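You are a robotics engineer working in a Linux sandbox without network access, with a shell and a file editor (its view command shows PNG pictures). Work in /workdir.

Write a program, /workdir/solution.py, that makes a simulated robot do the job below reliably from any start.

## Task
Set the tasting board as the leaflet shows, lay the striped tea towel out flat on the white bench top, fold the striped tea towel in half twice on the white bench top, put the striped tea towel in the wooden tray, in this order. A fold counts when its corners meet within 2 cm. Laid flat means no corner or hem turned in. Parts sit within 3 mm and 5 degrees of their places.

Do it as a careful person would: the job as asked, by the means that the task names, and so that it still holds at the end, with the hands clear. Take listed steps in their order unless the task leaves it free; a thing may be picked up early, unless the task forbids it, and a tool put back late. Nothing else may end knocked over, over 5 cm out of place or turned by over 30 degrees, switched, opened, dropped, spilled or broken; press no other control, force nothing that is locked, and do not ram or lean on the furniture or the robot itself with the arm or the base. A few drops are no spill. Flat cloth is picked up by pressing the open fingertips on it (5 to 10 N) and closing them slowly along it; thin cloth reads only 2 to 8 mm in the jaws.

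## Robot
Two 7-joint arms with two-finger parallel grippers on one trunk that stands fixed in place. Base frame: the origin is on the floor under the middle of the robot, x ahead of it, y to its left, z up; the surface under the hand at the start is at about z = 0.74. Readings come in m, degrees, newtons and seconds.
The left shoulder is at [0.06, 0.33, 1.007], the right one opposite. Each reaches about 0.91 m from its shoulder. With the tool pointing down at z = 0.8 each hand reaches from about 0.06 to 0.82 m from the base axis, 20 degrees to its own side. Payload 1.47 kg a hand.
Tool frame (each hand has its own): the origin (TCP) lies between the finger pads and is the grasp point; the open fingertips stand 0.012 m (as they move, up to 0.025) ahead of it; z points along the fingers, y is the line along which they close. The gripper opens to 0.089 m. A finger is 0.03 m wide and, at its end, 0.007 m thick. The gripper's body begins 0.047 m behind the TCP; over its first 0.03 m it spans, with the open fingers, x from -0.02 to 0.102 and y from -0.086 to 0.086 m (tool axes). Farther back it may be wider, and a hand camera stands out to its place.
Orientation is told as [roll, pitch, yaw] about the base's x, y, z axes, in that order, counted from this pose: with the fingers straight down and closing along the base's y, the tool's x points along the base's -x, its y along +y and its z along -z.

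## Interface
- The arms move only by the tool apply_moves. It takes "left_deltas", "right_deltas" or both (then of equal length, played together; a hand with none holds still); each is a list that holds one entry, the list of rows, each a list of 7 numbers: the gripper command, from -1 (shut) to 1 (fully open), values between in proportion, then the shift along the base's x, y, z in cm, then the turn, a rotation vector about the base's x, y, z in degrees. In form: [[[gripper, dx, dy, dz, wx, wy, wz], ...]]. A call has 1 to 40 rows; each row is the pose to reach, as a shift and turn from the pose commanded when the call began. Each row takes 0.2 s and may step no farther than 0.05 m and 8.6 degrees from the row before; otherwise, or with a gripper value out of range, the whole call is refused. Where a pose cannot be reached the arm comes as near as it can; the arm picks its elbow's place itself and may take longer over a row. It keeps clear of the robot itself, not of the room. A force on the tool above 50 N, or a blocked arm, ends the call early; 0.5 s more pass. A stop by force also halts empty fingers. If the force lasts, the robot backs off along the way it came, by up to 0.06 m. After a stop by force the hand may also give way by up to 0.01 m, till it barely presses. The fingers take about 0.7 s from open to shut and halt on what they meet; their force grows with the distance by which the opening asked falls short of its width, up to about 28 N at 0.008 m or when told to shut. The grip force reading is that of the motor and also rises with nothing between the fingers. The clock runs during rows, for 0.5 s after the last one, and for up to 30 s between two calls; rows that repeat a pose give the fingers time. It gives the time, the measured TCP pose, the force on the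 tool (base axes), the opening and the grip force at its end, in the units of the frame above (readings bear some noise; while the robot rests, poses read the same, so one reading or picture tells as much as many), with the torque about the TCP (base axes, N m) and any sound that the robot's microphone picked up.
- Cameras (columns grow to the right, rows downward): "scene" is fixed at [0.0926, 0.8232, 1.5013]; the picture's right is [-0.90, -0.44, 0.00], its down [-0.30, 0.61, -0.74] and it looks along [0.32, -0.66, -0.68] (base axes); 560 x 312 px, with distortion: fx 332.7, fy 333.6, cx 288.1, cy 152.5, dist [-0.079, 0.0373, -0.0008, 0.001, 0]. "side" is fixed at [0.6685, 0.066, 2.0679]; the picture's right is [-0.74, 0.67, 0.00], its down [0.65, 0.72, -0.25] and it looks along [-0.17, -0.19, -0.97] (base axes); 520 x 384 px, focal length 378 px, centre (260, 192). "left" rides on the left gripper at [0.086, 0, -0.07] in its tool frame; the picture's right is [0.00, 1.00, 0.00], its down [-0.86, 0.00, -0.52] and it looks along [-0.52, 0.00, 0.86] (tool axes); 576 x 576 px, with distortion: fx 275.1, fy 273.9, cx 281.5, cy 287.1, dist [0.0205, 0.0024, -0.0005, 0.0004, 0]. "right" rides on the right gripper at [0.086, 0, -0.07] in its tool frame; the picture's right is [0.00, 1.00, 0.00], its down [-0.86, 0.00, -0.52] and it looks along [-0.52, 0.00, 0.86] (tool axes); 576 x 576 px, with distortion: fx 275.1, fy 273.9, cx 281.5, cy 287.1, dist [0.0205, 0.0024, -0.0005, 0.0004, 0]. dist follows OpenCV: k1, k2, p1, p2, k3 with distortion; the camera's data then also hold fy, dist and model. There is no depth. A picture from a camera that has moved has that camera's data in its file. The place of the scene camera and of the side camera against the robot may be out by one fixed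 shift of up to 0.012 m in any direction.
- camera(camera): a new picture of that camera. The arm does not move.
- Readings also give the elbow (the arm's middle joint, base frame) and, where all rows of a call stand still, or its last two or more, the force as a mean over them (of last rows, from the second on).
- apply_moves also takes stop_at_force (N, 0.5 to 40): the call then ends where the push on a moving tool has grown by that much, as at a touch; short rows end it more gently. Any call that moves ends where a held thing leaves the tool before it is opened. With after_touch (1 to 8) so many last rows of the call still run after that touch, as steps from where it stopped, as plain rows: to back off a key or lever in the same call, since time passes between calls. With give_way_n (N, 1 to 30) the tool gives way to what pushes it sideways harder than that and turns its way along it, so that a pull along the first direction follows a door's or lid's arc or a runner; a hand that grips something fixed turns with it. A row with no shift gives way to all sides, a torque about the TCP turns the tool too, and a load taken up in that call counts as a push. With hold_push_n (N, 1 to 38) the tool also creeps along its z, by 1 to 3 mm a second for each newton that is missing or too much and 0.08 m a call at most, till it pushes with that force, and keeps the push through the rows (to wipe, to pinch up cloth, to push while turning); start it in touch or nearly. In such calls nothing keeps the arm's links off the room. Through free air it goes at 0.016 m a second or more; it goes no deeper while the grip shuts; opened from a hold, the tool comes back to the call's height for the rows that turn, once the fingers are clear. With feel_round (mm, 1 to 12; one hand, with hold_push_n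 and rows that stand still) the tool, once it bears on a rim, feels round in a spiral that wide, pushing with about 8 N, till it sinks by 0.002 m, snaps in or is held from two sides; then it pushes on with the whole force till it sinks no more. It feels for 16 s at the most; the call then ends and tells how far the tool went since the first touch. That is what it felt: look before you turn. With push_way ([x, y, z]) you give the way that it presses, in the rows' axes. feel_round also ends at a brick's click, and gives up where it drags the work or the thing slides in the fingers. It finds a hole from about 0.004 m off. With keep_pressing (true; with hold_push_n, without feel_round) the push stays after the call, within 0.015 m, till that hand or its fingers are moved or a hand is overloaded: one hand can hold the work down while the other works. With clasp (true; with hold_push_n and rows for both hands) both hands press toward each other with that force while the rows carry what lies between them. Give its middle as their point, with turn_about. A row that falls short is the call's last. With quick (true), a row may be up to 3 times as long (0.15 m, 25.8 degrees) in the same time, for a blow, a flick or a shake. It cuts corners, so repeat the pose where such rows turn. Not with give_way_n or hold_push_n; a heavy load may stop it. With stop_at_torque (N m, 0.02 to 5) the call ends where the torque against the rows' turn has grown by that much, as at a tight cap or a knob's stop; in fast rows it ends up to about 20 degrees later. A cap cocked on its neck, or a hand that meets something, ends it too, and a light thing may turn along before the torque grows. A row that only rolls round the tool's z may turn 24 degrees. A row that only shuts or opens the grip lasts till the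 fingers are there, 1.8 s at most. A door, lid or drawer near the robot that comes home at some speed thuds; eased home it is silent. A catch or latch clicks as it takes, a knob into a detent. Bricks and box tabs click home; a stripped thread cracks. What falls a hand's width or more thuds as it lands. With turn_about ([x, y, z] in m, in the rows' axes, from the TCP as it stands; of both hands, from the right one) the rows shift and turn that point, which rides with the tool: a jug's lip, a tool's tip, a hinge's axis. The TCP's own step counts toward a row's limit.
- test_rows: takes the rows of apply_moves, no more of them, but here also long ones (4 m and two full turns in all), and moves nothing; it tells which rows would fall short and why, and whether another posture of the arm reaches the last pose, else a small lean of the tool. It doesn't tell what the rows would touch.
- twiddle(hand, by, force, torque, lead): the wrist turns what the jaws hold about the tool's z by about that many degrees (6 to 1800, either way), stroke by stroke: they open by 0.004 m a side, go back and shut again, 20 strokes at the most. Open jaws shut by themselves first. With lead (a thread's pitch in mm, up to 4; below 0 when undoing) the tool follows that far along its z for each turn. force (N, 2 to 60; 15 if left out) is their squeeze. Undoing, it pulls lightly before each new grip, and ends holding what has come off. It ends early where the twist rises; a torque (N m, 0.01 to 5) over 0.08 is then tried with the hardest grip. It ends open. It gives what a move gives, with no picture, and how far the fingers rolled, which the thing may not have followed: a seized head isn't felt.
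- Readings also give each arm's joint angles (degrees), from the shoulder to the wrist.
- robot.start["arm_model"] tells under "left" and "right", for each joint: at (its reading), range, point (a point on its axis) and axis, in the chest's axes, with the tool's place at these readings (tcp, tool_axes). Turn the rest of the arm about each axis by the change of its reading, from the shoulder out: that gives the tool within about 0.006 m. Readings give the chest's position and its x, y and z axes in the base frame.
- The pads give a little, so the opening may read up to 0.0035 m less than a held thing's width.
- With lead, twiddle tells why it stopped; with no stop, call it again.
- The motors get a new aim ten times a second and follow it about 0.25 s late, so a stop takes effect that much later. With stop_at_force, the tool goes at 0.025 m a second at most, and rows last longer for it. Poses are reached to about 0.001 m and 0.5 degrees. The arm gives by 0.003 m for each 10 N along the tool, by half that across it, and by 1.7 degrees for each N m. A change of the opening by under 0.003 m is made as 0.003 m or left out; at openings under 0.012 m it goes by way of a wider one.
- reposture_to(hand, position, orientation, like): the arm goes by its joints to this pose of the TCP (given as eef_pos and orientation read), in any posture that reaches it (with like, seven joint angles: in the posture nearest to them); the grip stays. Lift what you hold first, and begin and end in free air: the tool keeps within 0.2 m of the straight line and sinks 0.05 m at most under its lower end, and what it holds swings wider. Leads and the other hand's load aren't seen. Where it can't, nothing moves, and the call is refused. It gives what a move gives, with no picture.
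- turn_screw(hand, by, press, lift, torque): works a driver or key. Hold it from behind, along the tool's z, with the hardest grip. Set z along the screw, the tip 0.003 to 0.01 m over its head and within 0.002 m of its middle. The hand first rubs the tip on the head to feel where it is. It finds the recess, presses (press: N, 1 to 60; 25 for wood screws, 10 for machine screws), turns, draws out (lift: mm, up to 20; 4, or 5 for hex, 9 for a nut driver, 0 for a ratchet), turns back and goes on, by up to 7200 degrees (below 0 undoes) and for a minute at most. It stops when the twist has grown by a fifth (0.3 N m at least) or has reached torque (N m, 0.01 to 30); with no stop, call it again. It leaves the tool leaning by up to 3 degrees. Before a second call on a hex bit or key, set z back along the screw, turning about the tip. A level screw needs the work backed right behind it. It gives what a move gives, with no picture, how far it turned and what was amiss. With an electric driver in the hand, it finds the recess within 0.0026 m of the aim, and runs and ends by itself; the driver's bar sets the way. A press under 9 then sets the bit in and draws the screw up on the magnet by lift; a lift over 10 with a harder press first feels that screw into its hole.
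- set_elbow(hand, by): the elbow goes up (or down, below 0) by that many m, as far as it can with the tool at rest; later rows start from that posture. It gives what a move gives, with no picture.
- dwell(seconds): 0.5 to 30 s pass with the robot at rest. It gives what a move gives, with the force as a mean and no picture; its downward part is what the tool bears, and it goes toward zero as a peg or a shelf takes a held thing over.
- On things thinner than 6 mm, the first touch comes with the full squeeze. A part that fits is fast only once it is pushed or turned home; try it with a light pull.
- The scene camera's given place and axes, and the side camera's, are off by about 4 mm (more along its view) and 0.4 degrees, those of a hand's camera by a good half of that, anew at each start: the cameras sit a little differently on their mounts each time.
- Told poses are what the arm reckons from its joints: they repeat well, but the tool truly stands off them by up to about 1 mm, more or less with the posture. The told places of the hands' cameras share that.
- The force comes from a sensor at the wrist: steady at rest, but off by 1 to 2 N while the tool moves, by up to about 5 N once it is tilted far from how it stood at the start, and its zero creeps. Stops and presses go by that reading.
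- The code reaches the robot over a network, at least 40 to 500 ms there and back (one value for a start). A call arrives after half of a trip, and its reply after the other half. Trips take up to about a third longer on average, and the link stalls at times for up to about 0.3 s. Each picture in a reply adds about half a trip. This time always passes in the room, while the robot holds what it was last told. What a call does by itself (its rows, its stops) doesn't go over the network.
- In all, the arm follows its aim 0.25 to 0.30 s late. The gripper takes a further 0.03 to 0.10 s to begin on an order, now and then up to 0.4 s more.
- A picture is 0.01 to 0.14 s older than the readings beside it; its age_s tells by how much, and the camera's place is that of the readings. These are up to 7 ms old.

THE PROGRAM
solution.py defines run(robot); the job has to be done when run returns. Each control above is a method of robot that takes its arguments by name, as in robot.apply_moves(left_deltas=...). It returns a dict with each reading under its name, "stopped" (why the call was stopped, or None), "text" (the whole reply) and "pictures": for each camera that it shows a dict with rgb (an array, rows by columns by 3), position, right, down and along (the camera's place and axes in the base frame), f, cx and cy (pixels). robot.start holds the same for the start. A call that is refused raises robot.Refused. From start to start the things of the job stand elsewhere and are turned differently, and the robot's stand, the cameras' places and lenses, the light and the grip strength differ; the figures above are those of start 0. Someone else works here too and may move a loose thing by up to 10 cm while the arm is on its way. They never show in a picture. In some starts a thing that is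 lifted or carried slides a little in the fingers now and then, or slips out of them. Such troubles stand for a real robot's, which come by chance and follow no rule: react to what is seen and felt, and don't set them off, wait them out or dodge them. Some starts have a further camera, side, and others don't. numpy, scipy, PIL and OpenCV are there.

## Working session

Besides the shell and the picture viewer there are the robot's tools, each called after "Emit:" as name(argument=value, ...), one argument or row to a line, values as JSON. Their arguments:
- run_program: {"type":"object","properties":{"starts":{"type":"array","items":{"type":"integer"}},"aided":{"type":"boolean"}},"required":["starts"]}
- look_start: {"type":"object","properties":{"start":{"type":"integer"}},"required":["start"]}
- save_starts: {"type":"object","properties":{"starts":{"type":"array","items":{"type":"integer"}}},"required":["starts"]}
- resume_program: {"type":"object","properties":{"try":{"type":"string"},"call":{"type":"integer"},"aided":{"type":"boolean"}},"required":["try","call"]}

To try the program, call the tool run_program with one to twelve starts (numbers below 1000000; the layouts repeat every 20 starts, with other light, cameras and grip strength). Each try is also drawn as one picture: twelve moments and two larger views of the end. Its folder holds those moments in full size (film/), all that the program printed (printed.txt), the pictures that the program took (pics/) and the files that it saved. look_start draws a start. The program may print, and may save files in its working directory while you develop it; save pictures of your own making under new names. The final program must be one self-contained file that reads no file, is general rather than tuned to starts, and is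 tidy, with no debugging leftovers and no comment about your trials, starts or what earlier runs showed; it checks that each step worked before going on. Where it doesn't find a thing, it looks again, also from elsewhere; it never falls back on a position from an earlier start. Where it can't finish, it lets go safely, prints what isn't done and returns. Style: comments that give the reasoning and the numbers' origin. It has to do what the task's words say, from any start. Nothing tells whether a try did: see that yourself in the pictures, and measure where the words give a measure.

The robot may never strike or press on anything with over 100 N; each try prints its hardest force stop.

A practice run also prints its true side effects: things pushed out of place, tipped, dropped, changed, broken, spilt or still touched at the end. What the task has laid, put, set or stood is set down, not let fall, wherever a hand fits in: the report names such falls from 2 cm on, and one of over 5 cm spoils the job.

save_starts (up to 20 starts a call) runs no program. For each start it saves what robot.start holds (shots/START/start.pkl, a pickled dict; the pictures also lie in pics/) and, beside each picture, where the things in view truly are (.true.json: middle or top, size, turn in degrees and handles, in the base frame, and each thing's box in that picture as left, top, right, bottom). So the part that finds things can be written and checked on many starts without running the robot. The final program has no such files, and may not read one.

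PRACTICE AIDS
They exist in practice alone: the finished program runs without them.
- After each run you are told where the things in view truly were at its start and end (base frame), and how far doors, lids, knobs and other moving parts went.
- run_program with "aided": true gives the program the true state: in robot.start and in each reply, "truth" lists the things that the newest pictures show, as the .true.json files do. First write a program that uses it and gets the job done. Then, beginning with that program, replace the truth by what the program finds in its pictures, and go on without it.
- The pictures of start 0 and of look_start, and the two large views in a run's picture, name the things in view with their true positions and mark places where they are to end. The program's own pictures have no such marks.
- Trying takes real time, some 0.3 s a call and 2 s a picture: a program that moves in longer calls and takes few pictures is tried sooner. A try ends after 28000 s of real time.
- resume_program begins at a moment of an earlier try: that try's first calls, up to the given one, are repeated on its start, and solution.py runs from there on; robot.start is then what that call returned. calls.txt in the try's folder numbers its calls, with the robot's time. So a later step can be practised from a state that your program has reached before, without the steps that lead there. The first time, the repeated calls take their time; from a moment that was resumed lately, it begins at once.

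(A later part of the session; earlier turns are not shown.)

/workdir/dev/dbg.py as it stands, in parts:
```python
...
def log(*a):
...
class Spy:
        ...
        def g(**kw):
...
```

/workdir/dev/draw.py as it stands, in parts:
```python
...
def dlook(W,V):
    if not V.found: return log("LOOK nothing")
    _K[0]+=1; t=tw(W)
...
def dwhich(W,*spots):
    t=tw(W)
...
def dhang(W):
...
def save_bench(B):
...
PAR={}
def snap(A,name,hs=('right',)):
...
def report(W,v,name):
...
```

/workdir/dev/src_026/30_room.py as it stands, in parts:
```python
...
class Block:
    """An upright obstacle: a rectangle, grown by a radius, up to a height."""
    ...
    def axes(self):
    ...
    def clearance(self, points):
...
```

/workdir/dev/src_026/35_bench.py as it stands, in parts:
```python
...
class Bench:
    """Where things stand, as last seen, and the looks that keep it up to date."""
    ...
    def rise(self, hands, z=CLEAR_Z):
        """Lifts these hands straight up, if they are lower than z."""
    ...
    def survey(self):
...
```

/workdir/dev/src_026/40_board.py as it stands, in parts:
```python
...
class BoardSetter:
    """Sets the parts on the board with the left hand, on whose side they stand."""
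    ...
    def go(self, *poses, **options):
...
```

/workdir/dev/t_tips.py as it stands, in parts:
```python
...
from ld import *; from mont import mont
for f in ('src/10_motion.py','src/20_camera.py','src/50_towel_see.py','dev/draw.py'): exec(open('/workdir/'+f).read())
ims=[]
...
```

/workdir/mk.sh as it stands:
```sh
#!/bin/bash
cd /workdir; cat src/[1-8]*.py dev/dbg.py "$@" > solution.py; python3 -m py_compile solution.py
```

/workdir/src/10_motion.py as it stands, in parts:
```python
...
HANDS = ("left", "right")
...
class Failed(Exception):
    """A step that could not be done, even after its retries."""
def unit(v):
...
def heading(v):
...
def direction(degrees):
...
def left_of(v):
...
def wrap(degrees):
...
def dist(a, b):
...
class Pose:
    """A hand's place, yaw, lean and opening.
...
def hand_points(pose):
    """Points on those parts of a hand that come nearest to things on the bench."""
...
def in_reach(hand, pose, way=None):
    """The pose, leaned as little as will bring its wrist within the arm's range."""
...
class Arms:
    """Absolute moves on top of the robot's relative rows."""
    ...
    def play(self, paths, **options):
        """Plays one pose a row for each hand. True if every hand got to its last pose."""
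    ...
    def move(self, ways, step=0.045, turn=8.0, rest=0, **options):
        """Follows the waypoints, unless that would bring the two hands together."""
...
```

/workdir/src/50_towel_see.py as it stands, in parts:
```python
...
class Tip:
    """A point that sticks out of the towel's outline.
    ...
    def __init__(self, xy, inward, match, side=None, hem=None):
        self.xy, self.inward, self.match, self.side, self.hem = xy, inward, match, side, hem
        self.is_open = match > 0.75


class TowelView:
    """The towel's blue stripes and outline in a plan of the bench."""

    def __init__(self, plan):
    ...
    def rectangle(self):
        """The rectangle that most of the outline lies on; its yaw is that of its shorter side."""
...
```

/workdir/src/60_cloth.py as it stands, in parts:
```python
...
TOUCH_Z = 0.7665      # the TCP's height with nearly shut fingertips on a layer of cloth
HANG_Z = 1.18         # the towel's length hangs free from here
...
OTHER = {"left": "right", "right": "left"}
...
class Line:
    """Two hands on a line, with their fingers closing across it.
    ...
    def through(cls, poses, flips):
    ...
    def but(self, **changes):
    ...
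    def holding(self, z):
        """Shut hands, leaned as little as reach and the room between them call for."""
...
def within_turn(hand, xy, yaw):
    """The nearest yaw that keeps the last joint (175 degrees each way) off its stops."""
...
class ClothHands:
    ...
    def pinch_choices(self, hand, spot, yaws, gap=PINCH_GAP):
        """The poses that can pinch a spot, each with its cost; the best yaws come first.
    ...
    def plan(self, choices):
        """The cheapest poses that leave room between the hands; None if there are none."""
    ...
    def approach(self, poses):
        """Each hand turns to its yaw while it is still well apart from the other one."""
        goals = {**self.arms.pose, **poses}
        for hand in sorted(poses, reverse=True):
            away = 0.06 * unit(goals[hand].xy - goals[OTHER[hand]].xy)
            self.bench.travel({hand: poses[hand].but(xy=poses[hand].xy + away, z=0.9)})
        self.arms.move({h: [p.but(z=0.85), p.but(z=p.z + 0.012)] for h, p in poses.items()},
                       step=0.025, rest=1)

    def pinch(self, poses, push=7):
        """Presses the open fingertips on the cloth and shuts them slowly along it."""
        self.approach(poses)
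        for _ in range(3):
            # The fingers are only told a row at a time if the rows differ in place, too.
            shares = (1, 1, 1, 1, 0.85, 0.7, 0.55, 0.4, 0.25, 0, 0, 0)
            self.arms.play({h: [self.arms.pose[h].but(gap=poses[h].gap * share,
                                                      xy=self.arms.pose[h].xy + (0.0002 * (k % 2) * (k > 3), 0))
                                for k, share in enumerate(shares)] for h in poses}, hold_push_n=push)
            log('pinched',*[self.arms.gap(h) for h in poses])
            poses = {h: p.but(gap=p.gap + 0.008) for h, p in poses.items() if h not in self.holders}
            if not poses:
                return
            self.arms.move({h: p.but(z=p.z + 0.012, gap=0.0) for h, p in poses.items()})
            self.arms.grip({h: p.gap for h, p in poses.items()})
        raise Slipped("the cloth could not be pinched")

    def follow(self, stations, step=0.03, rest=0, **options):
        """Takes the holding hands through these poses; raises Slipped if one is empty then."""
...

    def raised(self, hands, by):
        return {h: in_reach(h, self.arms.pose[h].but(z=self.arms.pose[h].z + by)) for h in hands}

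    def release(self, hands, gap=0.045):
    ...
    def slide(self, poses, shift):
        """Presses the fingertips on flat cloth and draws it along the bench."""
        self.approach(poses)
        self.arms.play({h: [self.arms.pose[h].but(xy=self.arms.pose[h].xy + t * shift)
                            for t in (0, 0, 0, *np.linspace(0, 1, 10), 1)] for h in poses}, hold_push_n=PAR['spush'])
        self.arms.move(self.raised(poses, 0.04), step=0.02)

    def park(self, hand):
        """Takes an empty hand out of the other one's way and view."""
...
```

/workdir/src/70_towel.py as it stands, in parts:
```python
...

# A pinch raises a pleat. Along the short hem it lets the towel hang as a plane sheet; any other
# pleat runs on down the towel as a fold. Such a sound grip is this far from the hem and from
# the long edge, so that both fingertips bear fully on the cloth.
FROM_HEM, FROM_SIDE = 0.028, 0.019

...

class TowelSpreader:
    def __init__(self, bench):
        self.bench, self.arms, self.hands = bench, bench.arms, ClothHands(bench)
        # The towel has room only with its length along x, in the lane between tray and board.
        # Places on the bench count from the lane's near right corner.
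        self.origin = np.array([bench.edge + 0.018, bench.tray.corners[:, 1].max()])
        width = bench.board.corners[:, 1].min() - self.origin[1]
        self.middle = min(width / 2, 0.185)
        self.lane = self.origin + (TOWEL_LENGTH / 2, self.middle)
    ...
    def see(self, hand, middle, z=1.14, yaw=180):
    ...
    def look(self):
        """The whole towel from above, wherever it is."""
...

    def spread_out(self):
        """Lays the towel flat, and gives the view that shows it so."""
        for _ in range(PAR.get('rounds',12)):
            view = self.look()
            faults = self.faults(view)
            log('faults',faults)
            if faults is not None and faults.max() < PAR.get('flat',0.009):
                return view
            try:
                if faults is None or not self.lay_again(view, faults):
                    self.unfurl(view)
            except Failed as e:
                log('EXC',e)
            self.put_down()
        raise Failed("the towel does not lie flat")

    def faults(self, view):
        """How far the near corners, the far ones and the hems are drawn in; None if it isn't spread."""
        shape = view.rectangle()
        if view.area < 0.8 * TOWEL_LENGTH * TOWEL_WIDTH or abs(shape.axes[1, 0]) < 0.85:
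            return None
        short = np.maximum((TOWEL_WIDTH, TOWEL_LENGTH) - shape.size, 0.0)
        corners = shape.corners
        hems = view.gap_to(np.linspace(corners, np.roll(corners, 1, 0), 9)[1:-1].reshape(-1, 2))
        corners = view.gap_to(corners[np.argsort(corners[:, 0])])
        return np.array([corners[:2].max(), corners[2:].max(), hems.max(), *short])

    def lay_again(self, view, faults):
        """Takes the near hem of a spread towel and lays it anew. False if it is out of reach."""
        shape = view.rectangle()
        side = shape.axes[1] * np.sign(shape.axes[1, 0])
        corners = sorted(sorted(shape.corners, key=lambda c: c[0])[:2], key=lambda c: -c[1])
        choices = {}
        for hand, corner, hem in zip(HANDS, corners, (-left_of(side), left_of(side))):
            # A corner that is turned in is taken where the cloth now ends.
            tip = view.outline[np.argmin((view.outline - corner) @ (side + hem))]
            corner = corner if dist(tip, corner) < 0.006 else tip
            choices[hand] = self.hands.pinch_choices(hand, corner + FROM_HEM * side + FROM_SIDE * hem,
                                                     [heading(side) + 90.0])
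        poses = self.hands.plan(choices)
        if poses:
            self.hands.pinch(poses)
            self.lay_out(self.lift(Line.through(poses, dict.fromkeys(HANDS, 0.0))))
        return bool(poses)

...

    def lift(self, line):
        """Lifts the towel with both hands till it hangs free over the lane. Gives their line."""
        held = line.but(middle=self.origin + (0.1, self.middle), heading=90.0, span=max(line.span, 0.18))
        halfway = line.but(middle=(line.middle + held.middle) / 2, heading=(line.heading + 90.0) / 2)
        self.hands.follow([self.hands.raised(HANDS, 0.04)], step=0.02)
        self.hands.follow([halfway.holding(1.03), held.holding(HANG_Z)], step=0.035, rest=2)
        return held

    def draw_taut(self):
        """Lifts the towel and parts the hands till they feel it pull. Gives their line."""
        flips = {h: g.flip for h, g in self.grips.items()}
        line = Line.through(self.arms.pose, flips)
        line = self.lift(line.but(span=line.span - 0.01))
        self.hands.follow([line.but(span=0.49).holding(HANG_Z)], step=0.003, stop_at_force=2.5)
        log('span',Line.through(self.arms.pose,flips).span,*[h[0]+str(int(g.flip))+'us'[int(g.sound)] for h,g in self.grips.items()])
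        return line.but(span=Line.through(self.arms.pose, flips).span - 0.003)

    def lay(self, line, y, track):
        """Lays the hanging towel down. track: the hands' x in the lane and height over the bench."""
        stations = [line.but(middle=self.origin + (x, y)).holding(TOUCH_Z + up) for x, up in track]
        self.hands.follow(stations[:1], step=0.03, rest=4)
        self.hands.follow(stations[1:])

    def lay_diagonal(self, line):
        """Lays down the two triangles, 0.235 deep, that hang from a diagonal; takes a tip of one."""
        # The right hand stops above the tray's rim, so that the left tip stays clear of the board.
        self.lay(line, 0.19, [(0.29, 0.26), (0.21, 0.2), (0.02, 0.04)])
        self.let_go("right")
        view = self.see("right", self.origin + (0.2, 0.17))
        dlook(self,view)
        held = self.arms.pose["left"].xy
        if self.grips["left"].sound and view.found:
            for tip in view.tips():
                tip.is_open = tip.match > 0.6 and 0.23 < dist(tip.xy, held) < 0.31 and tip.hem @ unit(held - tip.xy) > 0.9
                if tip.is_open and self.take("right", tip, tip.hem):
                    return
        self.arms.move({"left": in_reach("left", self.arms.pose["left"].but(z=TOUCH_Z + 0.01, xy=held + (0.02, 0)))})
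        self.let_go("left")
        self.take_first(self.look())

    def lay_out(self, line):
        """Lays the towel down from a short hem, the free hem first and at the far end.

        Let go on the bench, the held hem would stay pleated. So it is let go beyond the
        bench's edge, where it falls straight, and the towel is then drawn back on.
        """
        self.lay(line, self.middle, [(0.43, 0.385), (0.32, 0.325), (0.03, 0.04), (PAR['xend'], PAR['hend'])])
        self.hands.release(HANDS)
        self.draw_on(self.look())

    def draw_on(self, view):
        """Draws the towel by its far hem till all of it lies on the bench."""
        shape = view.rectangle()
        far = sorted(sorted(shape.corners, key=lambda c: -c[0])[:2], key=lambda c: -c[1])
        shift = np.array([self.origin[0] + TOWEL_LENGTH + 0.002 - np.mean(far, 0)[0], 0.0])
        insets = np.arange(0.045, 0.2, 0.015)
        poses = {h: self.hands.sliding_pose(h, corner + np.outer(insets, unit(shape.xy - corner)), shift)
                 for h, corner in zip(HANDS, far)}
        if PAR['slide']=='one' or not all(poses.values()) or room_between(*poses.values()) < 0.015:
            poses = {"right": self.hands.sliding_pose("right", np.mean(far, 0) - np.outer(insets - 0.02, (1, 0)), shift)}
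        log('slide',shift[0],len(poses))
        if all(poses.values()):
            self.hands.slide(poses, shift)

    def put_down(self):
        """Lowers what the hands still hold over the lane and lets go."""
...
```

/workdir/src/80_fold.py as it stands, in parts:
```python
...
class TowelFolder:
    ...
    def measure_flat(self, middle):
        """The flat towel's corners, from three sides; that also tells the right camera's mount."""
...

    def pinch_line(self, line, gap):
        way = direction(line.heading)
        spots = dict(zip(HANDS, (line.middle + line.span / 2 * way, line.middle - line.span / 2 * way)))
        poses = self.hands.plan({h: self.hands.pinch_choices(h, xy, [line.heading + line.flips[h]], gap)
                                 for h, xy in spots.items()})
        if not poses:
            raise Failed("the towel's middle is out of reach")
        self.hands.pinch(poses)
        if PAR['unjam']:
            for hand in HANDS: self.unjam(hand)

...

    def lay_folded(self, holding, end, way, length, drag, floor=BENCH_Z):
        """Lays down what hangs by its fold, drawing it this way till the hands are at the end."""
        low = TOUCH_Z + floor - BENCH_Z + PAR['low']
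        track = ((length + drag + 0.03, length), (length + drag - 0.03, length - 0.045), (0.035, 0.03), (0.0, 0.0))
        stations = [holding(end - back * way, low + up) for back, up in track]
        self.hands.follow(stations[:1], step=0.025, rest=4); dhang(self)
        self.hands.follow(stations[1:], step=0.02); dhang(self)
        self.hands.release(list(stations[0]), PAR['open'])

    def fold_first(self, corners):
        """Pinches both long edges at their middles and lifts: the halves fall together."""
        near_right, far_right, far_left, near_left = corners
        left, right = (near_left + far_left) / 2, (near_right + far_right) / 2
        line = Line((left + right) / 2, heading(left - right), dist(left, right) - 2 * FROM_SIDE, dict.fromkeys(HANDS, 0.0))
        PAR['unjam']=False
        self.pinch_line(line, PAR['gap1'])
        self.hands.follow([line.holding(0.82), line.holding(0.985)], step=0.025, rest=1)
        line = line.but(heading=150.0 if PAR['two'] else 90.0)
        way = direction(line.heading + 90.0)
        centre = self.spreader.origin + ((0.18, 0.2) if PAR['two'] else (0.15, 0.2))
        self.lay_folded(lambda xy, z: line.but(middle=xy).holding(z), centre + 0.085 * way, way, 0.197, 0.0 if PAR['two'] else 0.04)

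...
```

```bash
cd /workdir; cp -r src dev/src_031; python3 - <<'E'
import re
p='src/70_towel.py'; s=open(p).read()
a=s.index('# A pinch raises a pleat'); b=s.index('class TowelSpreader')
s=s[:a]+'''# A pinch raises a pleat. At a corner it is made this far in from the edge that it runs along
# and from the other one, so that both fingertips bear fully on the cloth.
FROM_ALONG, FROM_ACROSS = 0.028, 0.019

# The hand's yaw against the hands' line at which the cloth is not twisted, when they hold a
# diagonal and when they hold a short hem; at_corner: it has pinched a corner that lay open.
Grip = namedtuple("Grip", "flip hem_flip at_corner")


'''+s[b:]
s=s.replace('FROM_HEM','FROM_ALONG').replace('FROM_SIDE','FROM_ACROSS')
a=s.index('    def spread_out'); b=s.index('    def faults')
s=s[:a]+'''    def spread_out(self):
        """Lays the towel flat, and gives the view that shows it so."""
        for _ in range(PAR.get('rounds',12)):
            view = self.look()
            faults = self.faults(view)
            log('faults',faults)
            if faults is not None and faults.max() < PAR.get('flat',0.009):
                return view
            if self.arms.reply['clock']>PAR['tmax']: break
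            try:
                if not any(self.lay_from(*hem) for hem in self.short_hems(view, faults is not None)):
                    self.unfurl(view)
            except Failed as e:
                log('EXC',e)
            self.put_down()
        raise Failed("the towel does not lie flat")

'''+s[b:]
a=s.index('    def lay_again'); b=s.index('    def lift(')
s=s[:a]+'''    def short_hems(self, view, spread):
        """The hems that can be taken: left corner, right corner and the way the towel runs from them."""
        hems = []
        if spread:
            shape = view.rectangle()
            side = shape.axes[1] * np.sign(shape.axes[1, 0])
            corners = sorted(sorted(shape.corners, key=lambda c: c[0])[:2], key=lambda c: -c[1])
            for k, hem in enumerate((-left_of(side), left_of(side))):
                # A corner that is turned in is taken where the cloth now ends.
                tip = view.outline[np.argmin((view.outline - corners[k]) @ (side + hem))]
                corners[k] = corners[k] if dist(tip, corners[k]) < 0.006 else tip
            hems.append((*corners, side))
        tips = [t for t in view.tips() if t.is_open]
        return hems + [(a.xy, b.xy, unit(a.side + b.side)) for a in tips for b in tips
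                       if a.xy[1] > b.xy[1] and a.ends_hem_at(b.xy, 0.27) and b.ends_hem_at(a.xy, 0.27)]

    def lay_from(self, left, right, side):
        """Takes a hem by its corners and lays the towel out. False if they are out of reach."""
        way = left_of(side) * np.sign(left_of(side) @ (left - right))
        spots = {"left": left - FROM_ACROSS * way, "right": right + FROM_ACROSS * way}
        poses = self.hands.plan({h: self.hands.pinch_choices(h, xy + FROM_ALONG * side, [heading(way), heading(-way)])
                                 for h, xy in spots.items()})
        if poses:
            log('HEM'); dwhich(self,left,right)
            self.hands.pinch(poses)
            flips = {h: 180.0 * (abs(wrap(p.yaw - heading(way))) > 90) for h, p in poses.items()}
            self.lay_out(self.lift(Line.through(poses, flips)))
        return bool(poses)

    def unfurl(self, view):
        """Goes hand over hand from corner to corner, and lays the towel down from a short hem.

        What hangs lowest from any spot is a corner, and from a corner it is the opposite one.
        Held by that diagonal and laid down, the towel shows its other two corners.
        """
        self.take_first(view)
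        for count in range(4):
            if not self.trail(*self.grips):
                return
            line = self.draw_taut({h: g.flip for h, g in self.grips.items()})
            if line.span > 0.385:
                break
            older, newer = self.grips
            worse = newer if count == 0 and self.grips[older].at_corner else older
            self.hands.follow([line.but(middle=self.lane, span=min(line.span, 0.2)).holding(HANG_Z + 0.03)], 0.04)
            self.let_go(worse)
        else:
            return
        if self.lay_diagonal(line):
            flips = {h: g.hem_flip if PAR['turn'] else g.flip for h, g in self.grips.items()}
            line = self.draw_taut(flips)
            if line.span < 0.29:
                self.lay_out(line) if PAR['first']=='out' and self.grips['left'].at_corner else self.lay_away(line)

    def let_go(self, hand):
        self.hands.release([hand])
        del self.grips[hand]

    def take(self, hand, tip, toward, depth=0.022):
        """Pinches a tip, with the pleat pointing toward where the other hand is to hold.

        Of the two triangles that hang from a diagonal, the one beside a pleat curls up. The
        left one is wanted, so at a corner the left hand pleats along the long edge and the
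        right hand along the hem. False if the hand cannot get at the tip.
        """
        spot, turns = tip.xy + depth * tip.inward, (0, 20, -20, 40, -40)
        if tip.is_open:
            toward, across = (tip.side, tip.hem) if hand == "left" else (tip.hem, tip.side)
            spot, turns = tip.xy + FROM_ALONG * across + FROM_ACROSS * toward, (0, 10, -10)
        sense = 1 if hand == "right" else -1
        along = heading(sense * toward)
        hem = heading(sense * tip.hem) if tip.is_open else along
        first = along if abs(wrap(along - hem - 45)) < 90 else along + 180
        yaws = [first + flip + turn for flip in (0, 180) for turn in turns]
        poses = self.hands.plan({hand: self.hands.pinch_choices(hand, spot, yaws)})
        if poses:
            log('take',hand[0],round(100*tip.match),'yaw',round(poses[hand].yaw)); dwhich(self,tip.xy)
            self.hands.pinch(poses)
            flip = 180.0 * (abs(wrap(poses[hand].yaw - along)) > 90)
            # With its camera toward the chest, the hand would have no room at the bench's edge.
            hem_flip = max(wrap(along + flip - hem - 45) + 45, -30.0)
            self.grips[hand] = Grip(flip, hem_flip, tip.is_open)
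        return bool(poses)

    def take_first(self, view):
        """Takes the likeliest corner, with the left hand if it reaches: that one is to keep it."""
        self.grips = {}
        tips = sorted(view.tips(), key=lambda t: -t.match - t.is_open - 1.5 * dist(t.xy, view.centre))
        for tip in tips + [Tip(view.centre, direction(0), 0.0)]:
            for hand in HANDS:
                if self.hands.pinch_choices(hand, tip.xy + 0.02 * tip.inward, range(0, 360, 30)):
                    self.hands.park(OTHER[hand])
                    # Of a heap, the fingers should get no more than the outermost fold.
                    if self.take(hand, tip, tip.inward, depth=0.012):
                        return
        raise Failed("the hands cannot get at the towel")

    def trail(self, hand):
        """Hangs the towel from this hand and draws it out; True once the other hand has its end."""
        # The longest free stretch of the bench runs from behind the tray to before the board.
        start, end = self.origin + {"left": [(0.28, 0.12), (0.03, 0.48)], "right": [(0.11, 0.29), (0.42, -0.04)]}[hand]
        pose, other = self.arms.pose[hand], OTHER[hand]
        stations = [{hand: in_reach(hand, pose.but(z=max(pose.z, 0.95)))}]
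        for t, z in ((0.0, 1.27), (0.12, 1.21), (0.85, 0.9), (1.0, 0.83)):
            xy = start + t * (end - start)
            stations.append({hand: in_reach(hand, Pose(xy, z, within_turn(hand, xy, 125.0 + self.grips[hand].flip), gap=0.0))})
        self.hands.park(other)
        self.hands.follow(stations[:2], step=0.04, rest=4)
        self.hands.follow(stations[2:], step=0.04)
        view = self.see(other, start + 0.2 * (end - start))
        log('trail',hand[0]); dlook(self,view)
        tips = [t for t in view.tips() if dist(t.xy, end) > 0.14] if view.found else []
        tips.sort(key=lambda t: -dist(t.xy, end) - 0.05 * t.match)
        return any(self.take(other, tip, end - tip.xy) for tip in tips[:3])

'''+s[b:]
s=s.replace('''    def draw_taut(self):
        """Lifts the towel and parts the hands till they feel it pull. Gives their line."""
        flips = {h: g.flip for h, g in self.grips.items()}
''','''    def draw_taut(self, flips):
        """Lifts the towel and parts the hands till they feel it pull. Gives their line."""
''')
s=s.replace("*[h[0]+str(int(g.flip))+'us'[int(g.sound)] for h,g in self.grips.items()]","*[h[0]+str(int(flips[h]))+'uc'[int(g.at_corner)] for h,g in self.grips.items()]")
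s=s.replace('''        stations = [line.but(middle=self.origin + (x, y)).holding(TOUCH_Z + up) for x, up in track]
''','''        stations = [self.hands.clear(line.but(middle=self.origin + (x, y)).holding(TOUCH_Z + up)) for x, up in track]
''')
a=s.index('    def lay_diagonal'); b=s.index('    def lay_out')
s=s[:a]+'''    def lay_diagonal(self, line):
        """Lays down the two triangles, 0.235 deep, that hang from a diagonal.

        True once the right hand has the tip of the left one; else both hands have let go.
        """
        # The right hand stops above the tray, so that the left tip stays clear of the board.
        self.lay(line, 0.16, [(0.33, 0.26), (0.25, 0.2), (0.06, 0.035)])
        self.let_go("right")
        view = self.see("right", self.origin + (0.2, 0.17))
        dlook(self,view)
        held = self.arms.pose["left"].xy
        for tip in view.tips() if view.found else []:
            tip.is_open = tip.match > 0.6 and tip.ends_hem_at(held, 0.22)
            if tip.is_open and self.take("right", tip, tip.hem):
                return True
        self.arms.move(self.hands.clear({"left": in_reach("left", self.arms.pose["left"].but(z=TOUCH_Z + 0.01))}))
        self.let_go("left")
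        return False

    def lay_away(self, line):
        """Draws the free hem up over the bench's edge, which smooths it; it stays within reach."""
        start = max(-0.045, 0.19 - self.origin[0])
        self.lay(line, self.middle - 0.015, [(start, 0.415), (start, 0.345), (0.108, 0.255), (0.338, 0.035), (0.378, 0.008)])
        self.hands.release(HANDS, 0.03)

'''+s[b:]
s=s.replace("(PAR['xend'], PAR['hend'])","(-0.035, 0.02)").replace("PAR['slide']=='one' or ","")
open(p,'w').write(s)

p='src/50_towel_see.py'; s=open(p).read()
s=s.replace('''        self.is_open = match > 0.75
''','''        self.is_open = match > 0.75

    def ends_hem_at(self, xy, least):
        """Whether this corner's short hem runs to that place, and is at least so long."""
        return least < dist(self.xy, xy) < 0.31 and self.hem @ unit(xy - self.xy) > 0.9
''')
open(p,'w').write(s)

p='src/60_cloth.py'; s=open(p).read()
s=s.replace('''        self.arms.move({h: [p.but(z=0.85), p.but(z=p.z + 0.012)] for h, p in poses.items()},
                       step=0.025, rest=1)
''','''        if not self.arms.move({h: [p.but(z=0.85), p.but(z=p.z + 0.012)] for h, p in poses.items()},
                              step=0.025, rest=1):
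            raise Failed("a hand did not get to the cloth")
''')
s=s.replace('''    def pinch(self, poses, push=7):
        """Presses the open fingertips on the cloth and shuts them slowly along it."""
        self.approach(poses)
''','''    def pinch(self, poses):
        self.approach(poses)
        self.gather(poses)

    def gather(self, poses, push=7):
        """Presses the open fingertips on the cloth and shuts them slowly along it."""
''')
s=s.replace('''    def raised(self, hands, by):''','''    def clear(self, poses):
        """These poses, each raised till the hand could open there without touching anything."""
        poses = dict(poses)
        for hand in poses:
            while self.bench.clearance(hand_points(poses[hand].but(gap=0.045))) < 0.006:
                poses[hand] = poses[hand].but(z=poses[hand].z + 0.005)
        return poses

    def raised(self, hands, by):''')
s=s.replace("hold_push_n=PAR['spush']","hold_push_n=4")
open(p,'w').write(s)

p='src/80_fold.py'; s=open(p).read()
s=s.replace('FROM_SIDE','FROM_ACROSS')
a=s.index('    def pinch_line'); b=s.index('    def lay_folded')
s=s[:a]+'''    def plan_line(self, line, gap):
        way = direction(line.heading)
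        spots = dict(zip(HANDS, (line.middle + line.span / 2 * way, line.middle - line.span / 2 * way)))
        poses = self.hands.plan({h: self.hands.pinch_choices(h, xy, [line.heading + line.flips[h]], gap)
                                 for h, xy in spots.items()})
        if not poses:
            raise Failed("the towel's middle is out of reach")
        return poses

'''+s[b:]
a=s.index("        PAR['unjam']=False")
s=s[:a]+'''        self.hands.pinch(self.plan_line(line, PAR['gap1']))
        self.hands.follow([line.holding(0.82), line.holding(0.985)], step=0.025, rest=1)
        line = line.but(heading=150.0)
        way = direction(line.heading + 90.0)
        self.lay_folded(lambda xy, z: line.but(middle=xy).holding(z), self.spreader.origin + (0.18, 0.21) + 0.085 * way, way, 0.197, 0.0)

    def fold_second(self, shape):
        along = shape.axes[0] * np.sign(shape.axes[0, 0])
        middle = shape.xy + PAR['off2'] * left_of(along)
        line = Line(middle, heading(along), shape.size[0] - 2 * FROM_ACROSS, {"left": 180.0, "right": 0.0})
        poses = self.plan_line(line, PAR['gap2'])
        self.hands.approach(poses)
        self.arms.move({"left": poses["left"].but(z=0.81)})
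        self.hands.gather({"right": poses["right"]}, PAR['push2']); dhang(self)
        self.hands.follow([{"right": poses["right"].but(z=TOUCH_Z + PAR['up'], gap=0.0)}], step=0.01, rest=1); dhang(self); snap(self.arms,'ridge',('left',))
        left = poses["left"].but(gap=PAR['gapl'])
        self.arms.move({"left": left.but(z=left.z + 0.008)}, step=0.015, rest=1)
        if PAR['lmode']=='press':
            self.hands.gather({"left": left}, PAR['push2'])
        else:
            self.arms.play({"left": [left.but(gap=left.gap * s, z=left.z + 0.003, xy=left.xy + (0.0002 * (k % 2), 0)) for k, s in enumerate((1, 0.85, 0.7, 0.55, 0.4, 0.25, 0, 0, 0))]})
            log('shut',self.arms.gap('left'))
        dhang(self); snap(self.arms,'held',HANDS)
        self.hands.follow([line.holding(0.82), line.holding(0.935)], step=0.02, rest=1)
        way = direction(-30)
        self.lay_folded(lambda xy, z: line.but(middle=xy, heading=60.0).holding(z), self.spreader.origin + (0.19, 0.2) + 0.065 * way, way, 0.147, 0.0)
        return way

    def carry(self, shape, way):
        """Takes the folded towel by its spine, which lies this way, and draws it into the tray."""
        out = shape.axes[0] * np.sign(shape.axes[0] @ way)
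        spine = shape.xy + shape.size[0] / 2 * out
        gap, inside = PAR['gap3'], PAR['inside']
        yaw = heading(out) - 90.0
        pose = self.hands.plan({"right": self.hands.pinch_choices("right", spine + (gap / 2 - inside) * out, [yaw], gap)})["right"]
        # The outer fingertip is on the bench, the inner one on four layers.
        pose = pose.but(lean=pose.lean - PAR['roll'] * out)
        self.hands.approach({"right": pose.but(z=pose.z + 0.002)}); snap(self.arms,'over')
        p = self.arms.pose["right"]
        shares = (1, 1, 1, 1, 1, 0.88, 0.76, 0.64, 0.52, 0.4, 0.25, 0, 0, 0)
        self.arms.play({"right": [p.but(gap=gap * s, xy=p.xy - (1 - s) * gap / 2 * out + (0.0002 * (k % 2) * (k > 3), 0)) for k, s in enumerate(shares)]}, hold_push_n=PAR['push3'])
        log('pinched',self.arms.gap('right')); snap(self.arms,'spine'); dhang(self)
        pose = self.arms.pose["right"].but(lean=(0, 0))
        tray = self.bench.tray
        across = tray.axes[0] * -np.sign(tray.axes[0, 1])
        yaw = pose.yaw + wrap(heading(across) - heading(out))
        end = tray.xy + 0.04 * across
        at = lambda back, z, lean=0: {"right": Pose(end - back * across, z, yaw, -lean * across, 0.0)}
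        z = TOUCH_Z + PAR['high']
        self.hands.follow([{"right": pose.but(xy=pose.xy + 0.01 * out, z=z)}, at(0.19, z)], step=0.02); dhang(self); snap(self.arms,'carry')
        self.hands.follow([at(0.06, z, PAR['lean']/2), at(0.0, TOUCH_Z + 0.018, PAR['lean'])], step=0.02); dhang(self)
        self.hands.release(["right"], 0.03)
'''
open(p,'w').write(s)
E
cat > dev/f2.py <<'E'
def run(robot):
    S=Spy(robot); A=Arms(S); B=Bench(A)
    rng=np.random.default_rng(int(1e4*(A.pose['left'].xy.sum()+A.pose['right'].z))+2); ch=lambda *a:a[rng.integers(len(a))]
    PAR.update(rounds=12,tmax=700,flat=0.011,first=ch('out','away'),turn=ch(1,1,0),gap1=0.05,gap2=0.058,off2=0.0058,push2=7,up=ch(0.03,0.05),gapl=ch(0.058,0.07),lmode=ch('press','shut'),low=0.007,open=0.035,gap3=0.07,inside=ch(0.035,0.05),roll=ch(0,6),push3=5,high=ch(0.06,0.08),lean=ch(0,25))
    try:
        B.survey(); BoardSetter(B).run(); save_bench(B)
        W=TowelSpreader(B); log('TOWEL call',S.n,'origin',W.origin); log('LOOK',*[f'{k}={PAR[k]}' for k in ('first','turn')])
        F=TowelFolder(W)
        v=W.spread_out(); log('FLAT',A.reply['clock'],*[f'{k}={PAR[k]}' for k in ('up','gapl','lmode','inside','roll','high','lean')])
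        F.fold_first(F.measure_flat(v.centre))
        v=W.look(); report(W,v,'f1')
        way=F.fold_second(v.rectangle())
        v=W.look(); report(W,v,'f2')
        F.carry(v.rectangle(),way)
        v=W.see('right',B.tray.xy,1.05); dlook(W,v); report(W,v,'tray')
    except Exception as e:
        import traceback; log(traceback.format_exc())
E
cat dev/mock.py; sed -n '/class Block/,/^def /p' src/30_room.py | head -60
```

```text
import sys,traceback; sys.path.insert(0,'/workdir/dev')
from ld import *
G={'log':lambda *a:None,'dlook':lambda *a:None,'dwhich':lambda *a:None,'near':lambda *a:None,'dhang':lambda *a:None,'dcorners':lambda *a:None,'snap':lambda *a:None,'PAR':dict(rounds=2,flat=0.011,slide='two',spush=4,xend=-0.035,hend=0.02,two=int(os.environ.get('TWO',0)),gap1=0.05,gap2=0.058,off2=0.0058,low=0.007,open=0.035,gap3=0.06,inside=0.03,sweep=1,push3=6)}
load_src(G); globals().update({k:v for k,v in G.items() if k[0]!='_'})
class Mock:
    def __init__(s,pics,rng):
        s.pics,s.rng=pics,rng; s.A=None; s.n=0
        s.P={'left':Pose((0.5,0.2),0.85,130),'right':Pose((0.43,-0.42),1.08,270)}; s.start=s.rep(None)
    def rep(s,stopped):
        r={'stopped':stopped,'text':''}
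        for h,p in s.P.items():
            r[h+'_eef_pos']=list(p.pos); r[h+'_orientation']=list(p.rot.as_euler('xyz',degrees=True)); r[h+'_force']=[0,0,0]
            r[h+'_finger_gap']=p.gap if p.gap>0 else s.rng.choice([0.0025,0.0],p=[.985,.015]); r[h+'_joint angles']=[0]*6+[(p.yaw-mid_yaw(h,p.xy))*(1 if h=='left' else -1)]
        return r
    def camera(s,camera): return {'pictures':{camera:s.pics[s.rng.integers(len(s.pics))]}}
    def apply_moves(s,**kw):
        s.n+=1; k=-1; stopped=None
        for h in s.paths:
            R=np.array([[0]*7]+kw[h+'_deltas'][0]); rot=Rotation.from_rotvec(R[:,4:],degrees=True)
            if np.linalg.norm(np.diff(R[:,1:4],axis=0),axis=1).max()>5 or np.degrees((rot[1:]*rot[:-1].inv()).magnitude().max())>8.6: raise RuntimeError('refused')
        if 'stop_at_force' in kw and len(s.paths)==2:
            want=s.rng.choice([0.26,0.26,0.35,0.46]); sp=[dist(a.xy,b.xy) for a,b in zip(*s.paths.values())]; k=int(np.argmin(np.abs(np.array(sp)-want))); stopped='f'
        for h,p in s.paths.items():
            s.P[h]=p[k]
            for q in p[:k if k>0 else None]:
                if abs(q.yaw-mid_yaw(h,q.xy))>172: s.warn('yaw '+h)
                if stretch(h,q)>0.645: s.warn('far '+h)
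                if stretch(h,q)<0.11: s.warn('near '+h)
            if s.B.clearance(np.vstack([hand_points(q) for q in p]))<0: s.warn('hit '+h+str(np.argmin([b.clearance(np.vstack([hand_points(q) for q in p])) for b in s.B.blocks()])))
        return s.rep(stopped)
    def warn(s,w):
        f=[x.name for x in traceback.extract_stack() if x.filename=='<string>']; W[(w,'/'.join(f[2:6]))]=W.get((w,'/'.join(f[2:6])),0)+1
W={}
def make(run,rng,pics):
    M=Mock(pics,rng); A=Arms(M); B=Bench(A); M.B=B
    rows=A._rows
    def spy(paths): M.paths=paths; return rows(paths)
    A._rows=spy
    tray,board,B.edge,leaf,parts,A.mount=pickle.load(open(run+'/bench.pkl','rb'))
    blk=lambda d:Block(d['xy'],d['top'],d['size'],d['yaw'],d['radius'])
    B.tray,B.board,B.leaflet=blk(tray),blk(board),[blk(d) for d in leaf]
    B.parts=[Part({k.name:k for k in (CUP,LID,BOWL)}[n],xy,z) for n,xy,z in parts]
    return B
def folds(B):
    W=TowelSpreader(B); F=TowelFolder(W); W.hands.park('left'); W.see('right',W.lane)
    C=np.array(sorted(Block(W.lane,0,(0.395,0.294)).corners,key=lambda c:heading(c-W.lane)))
    W.draw_on(type('V',(),{'rectangle':lambda s:Block(W.lane-(0.04,0),0,(0.294,0.31),90)})()); W.bench.rise(HANDS); W.hands.park('left'); W.see('right',W.lane)
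    F.fold_first(C); W.bench.rise(HANDS); W.hands.park('left'); W.see('right',W.lane)
    way=F.fold_second(Block(W.origin+((0.18,0.2) if PAR['two'] else (0.15,0.2)),0,(0.197,0.294),60 if PAR['two'] else 0)); W.bench.rise(HANDS); W.hands.park('left'); W.see('right',W.lane)
    F.carry(Block(W.origin+(0.19,0.17),0,(0.147,0.197),heading(way)),way)
if __name__=='__main__':
  for run in sorted(glob.glob('runs/'+sys.argv[1]+'*')):
    if not os.path.exists(run+'/bench.pkl'): continue
    pics=[p for n,c,p,d in load_run(run) if c=='right'][1:]
    for seed in range(int(sys.argv[2])):
        B=make(run,np.random.default_rng(seed),pics)
        try: eval(sys.argv[3] if len(sys.argv)>3 else 'TowelSpreader(B).spread_out()')
        except Failed as e:
            if 'lie flat' not in str(e): print(run,seed,e,'/'.join(x.name for x in traceback.extract_tb(e.__traceback__)[1:]))
        except Exception: print(run,seed,traceback.format_exc()[-900:])
  print(W)
class Block:
    """An upright obstacle: a rectangle, grown by a radius, up to a height."""

    def __init__(self, xy, top, size=(0.0, 0.0), yaw=0.0, radius=0.0):
        self.xy, self.size = np.array(xy, float), np.array(size, float)
        self.top, self.yaw, self.radius = top, yaw, radius

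    @classmethod
    def round_outline(cls, outline, top):
        """The smallest block round an outline; its yaw is that of its shorter side."""
        xy, size, yaw = cv2.minAreaRect((1000 * outline).astype(np.float32))
        yaw += 90.0 if size[0] > size[1] else 0.0
        return cls(np.array(xy) / 1000, top, np.sort(size) / 1000, (yaw + 90.0) % 180.0 - 90.0)

    @property
    def axes(self):
        return np.array([direction(self.yaw), direction(self.yaw + 90.0)])

    @property
    def corners(self):
        return self.xy + (np.array([(-1, -1), (1, -1), (1, 1), (-1, 1)]) * self.size / 2) @ self.axes

    def beside(self, xy):
        """Level distance of places from the block; below zero inside it."""
        out = np.abs((np.asarray(xy)[..., :2] - self.xy) @ self.axes.T) - self.size / 2
        return (np.linalg.norm(np.maximum(out, 0), axis=-1) + np.minimum(out.max(-1), 0)
                - self.radius)

    def clearance(self, points):
        return np.maximum(self.beside(points), points[..., 2] - self.top).min()


def dark_wood(plan):
```

```bash
cd /workdir; python3 - <<'E'
s=open('dev/mock.py').read()
import re
s=re.sub(r"'PAR':dict\(.*\)\}","'PAR':dict(rounds=2,tmax=700,flat=0.011,first=os.environ.get('FIRST','away'),turn=1,gap1=0.05,gap2=0.058,off2=0.0058,push2=7,up=0.03,gapl=0.07,lmode='press',low=0.007,open=0.035,gap3=0.07,inside=0.035,roll=6,push3=5,high=0.06,lean=25)}",s)
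s=s.replace("r={'stopped':stopped,'text':''}","r={'stopped':stopped,'text':'','clock':0}")
s=s.replace("Block(W.origin+((0.18,0.2) if PAR['two'] else (0.15,0.2)),0,(0.197,0.294),60 if PAR['two'] else 0)","Block(W.origin+(0.18,0.21),0,(0.197,0.294),60)")
s=s.replace("def folds(B):","""def hemlay(B):
    W=TowelSpreader(B); W.hands.park('left'); W.see('right',W.lane); W.grips={}
    for fl in (0.,180.):
        W.hands.park('right'); W.take('left',Tip(W.origin+(0.1,0.33),direction(-45),0.9,direction(0) if fl else direction(-90),direction(-90) if fl else direction(0)),None); W.hands.park('right')
        W.trail('left') if 0 else None
        W.take('right',Tip(W.origin+(0.25,0.1),direction(135),0.3),direction(135))
        line=W.lift(Line.through(W.arms.pose,{h:g.flip for h,g in W.grips.items()})).but(span=0.44); W.hands.follow([line.holding(HANG_Z)])
        W.lay(line,0.16,[(0.33,0.26),(0.25,0.2),(0.06,0.035)]); W.let_go('right'); W.see('right',W.origin+(0.2,0.17))
        assert W.take('right',Tip(W.origin+(0.28,0.23),direction(180),0.9,direction(233),direction(143)),None)
        line=W.lift(Line.through(W.arms.pose,{h:g.hem_flip for h,g in W.grips.items()})).but(span=0.23)
        W.lay_away(line) if PAR['first']=='away' else (W.lay(line,W.middle,[(0.43, 0.385), (0.32, 0.325), (0.03, 0.04), (-0.035, 0.02)]),W.hands.release(HANDS))
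        W.bench.rise(HANDS); W.hands.park('left'); W.see('right',W.lane); W.grips={}
def folds(B):""")
open('dev/mock.py','w').write(s)
E
python3 dev/mock.py 031 1 'folds(B)'; python3 dev/mock.py 031 1 'hemlay(B)'; FIRST=out python3 dev/mock.py 031 1 'hemlay(B)'; timeout 400 python3 dev/mock.py 031 1
```

```text
{('hit right0', 'follow/move/play'): 12, ('hit right0', 'release/grip/play'): 12, ('hit right0', 'release/move/play'): 12}
runs/031_start0 0 the cloth slipped from the fingers <module>/hemlay/lift/follow
runs/031_start1 0 the cloth slipped from the fingers <module>/hemlay/lift/follow
runs/031_start10 0 the cloth slipped from the fingers <module>/hemlay/lift/follow
runs/031_start13 0 the cloth slipped from the fingers <module>/hemlay/lift/follow
runs/031_start14 0 the cloth slipped from the fingers <module>/hemlay/lift/follow
runs/031_start17 0 the cloth slipped from the fingers <module>/hemlay/lift/follow
runs/031_start18 0 the cloth slipped from the fingers <module>/hemlay/lift/follow
runs/031_start3 0 the cloth slipped from the fingers <module>/hemlay/lift/follow
runs/031_start4 0 the cloth slipped from the fingers <module>/hemlay/lift/follow
runs/031_start5 0 the cloth slipped from the fingers <module>/hemlay/lift/follow
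runs/031_start8 0 the cloth slipped from the fingers <module>/hemlay/lift/follow
runs/031_start9 0 the cloth slipped from the fingers <module>/hemlay/lift/follow
{}
runs/031_start0 0 the cloth slipped from the fingers <module>/hemlay/lift/follow
runs/031_start1 0 the cloth slipped from the fingers <module>/hemlay/lift/follow
runs/031_start10 0 the cloth slipped from the fingers <module>/hemlay/lift/follow
runs/031_start13 0 the cloth slipped from the fingers <module>/hemlay/lift/follow
runs/031_start14 0 the cloth slipped from the fingers <module>/hemlay/lift/follow
runs/031_start17 0 the cloth slipped from the fingers <module>/hemlay/lift/follow
runs/031_start18 0 the cloth slipped from the fingers <module>/hemlay/lift/follow
runs/031_start3 0 the cloth slipped from the fingers <module>/hemlay/lift/follow
runs/031_start4 0 the cloth slipped from the fingers <module>/hemlay/lift/follow
runs/031_start5 0 the cloth slipped from the fingers <module>/hemlay/lift/follow
runs/031_start8 0 the cloth slipped from the fingers <module>/hemlay/lift/follow
runs/031_start9 0 the cloth slipped from the fingers <module>/hemlay/lift/follow
{}
runs/031_start17 0 the towel was not found <module>/spread_out/look
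{}
```

```bash
cd /workdir; python3 - <<'E'
s=open('dev/mock.py').read()
s=s.replace("W.hands.park('right'); W.take('left',Tip(W.origin+(0.1,0.33)","W.hands.park('right'); assert W.take('left',Tip(W.origin+(0.05,0.33)")
s=s.replace("W.take('right',Tip(W.origin+(0.25,0.1)","assert W.take('right',Tip(W.origin+(0.3,0.05)").replace("p=[.985,.015]","p=[1,0] if len(sys.argv)>3 else [.985,.015]")
open('dev/mock.py','w').write(s)
E
python3 dev/mock.py 031 1 'hemlay(B)' | tail -12 | cut -c1-250; FIRST=out python3 dev/mock.py 031 1 'hemlay(B)' | tail -3| cut -c1-400
```

```text
{}
{}
```

```bash
cd /workdir; ./mk.sh dev/draw.py dev/f2.py; python3 -m py_compile solution.py
```

```text
(no output)
```

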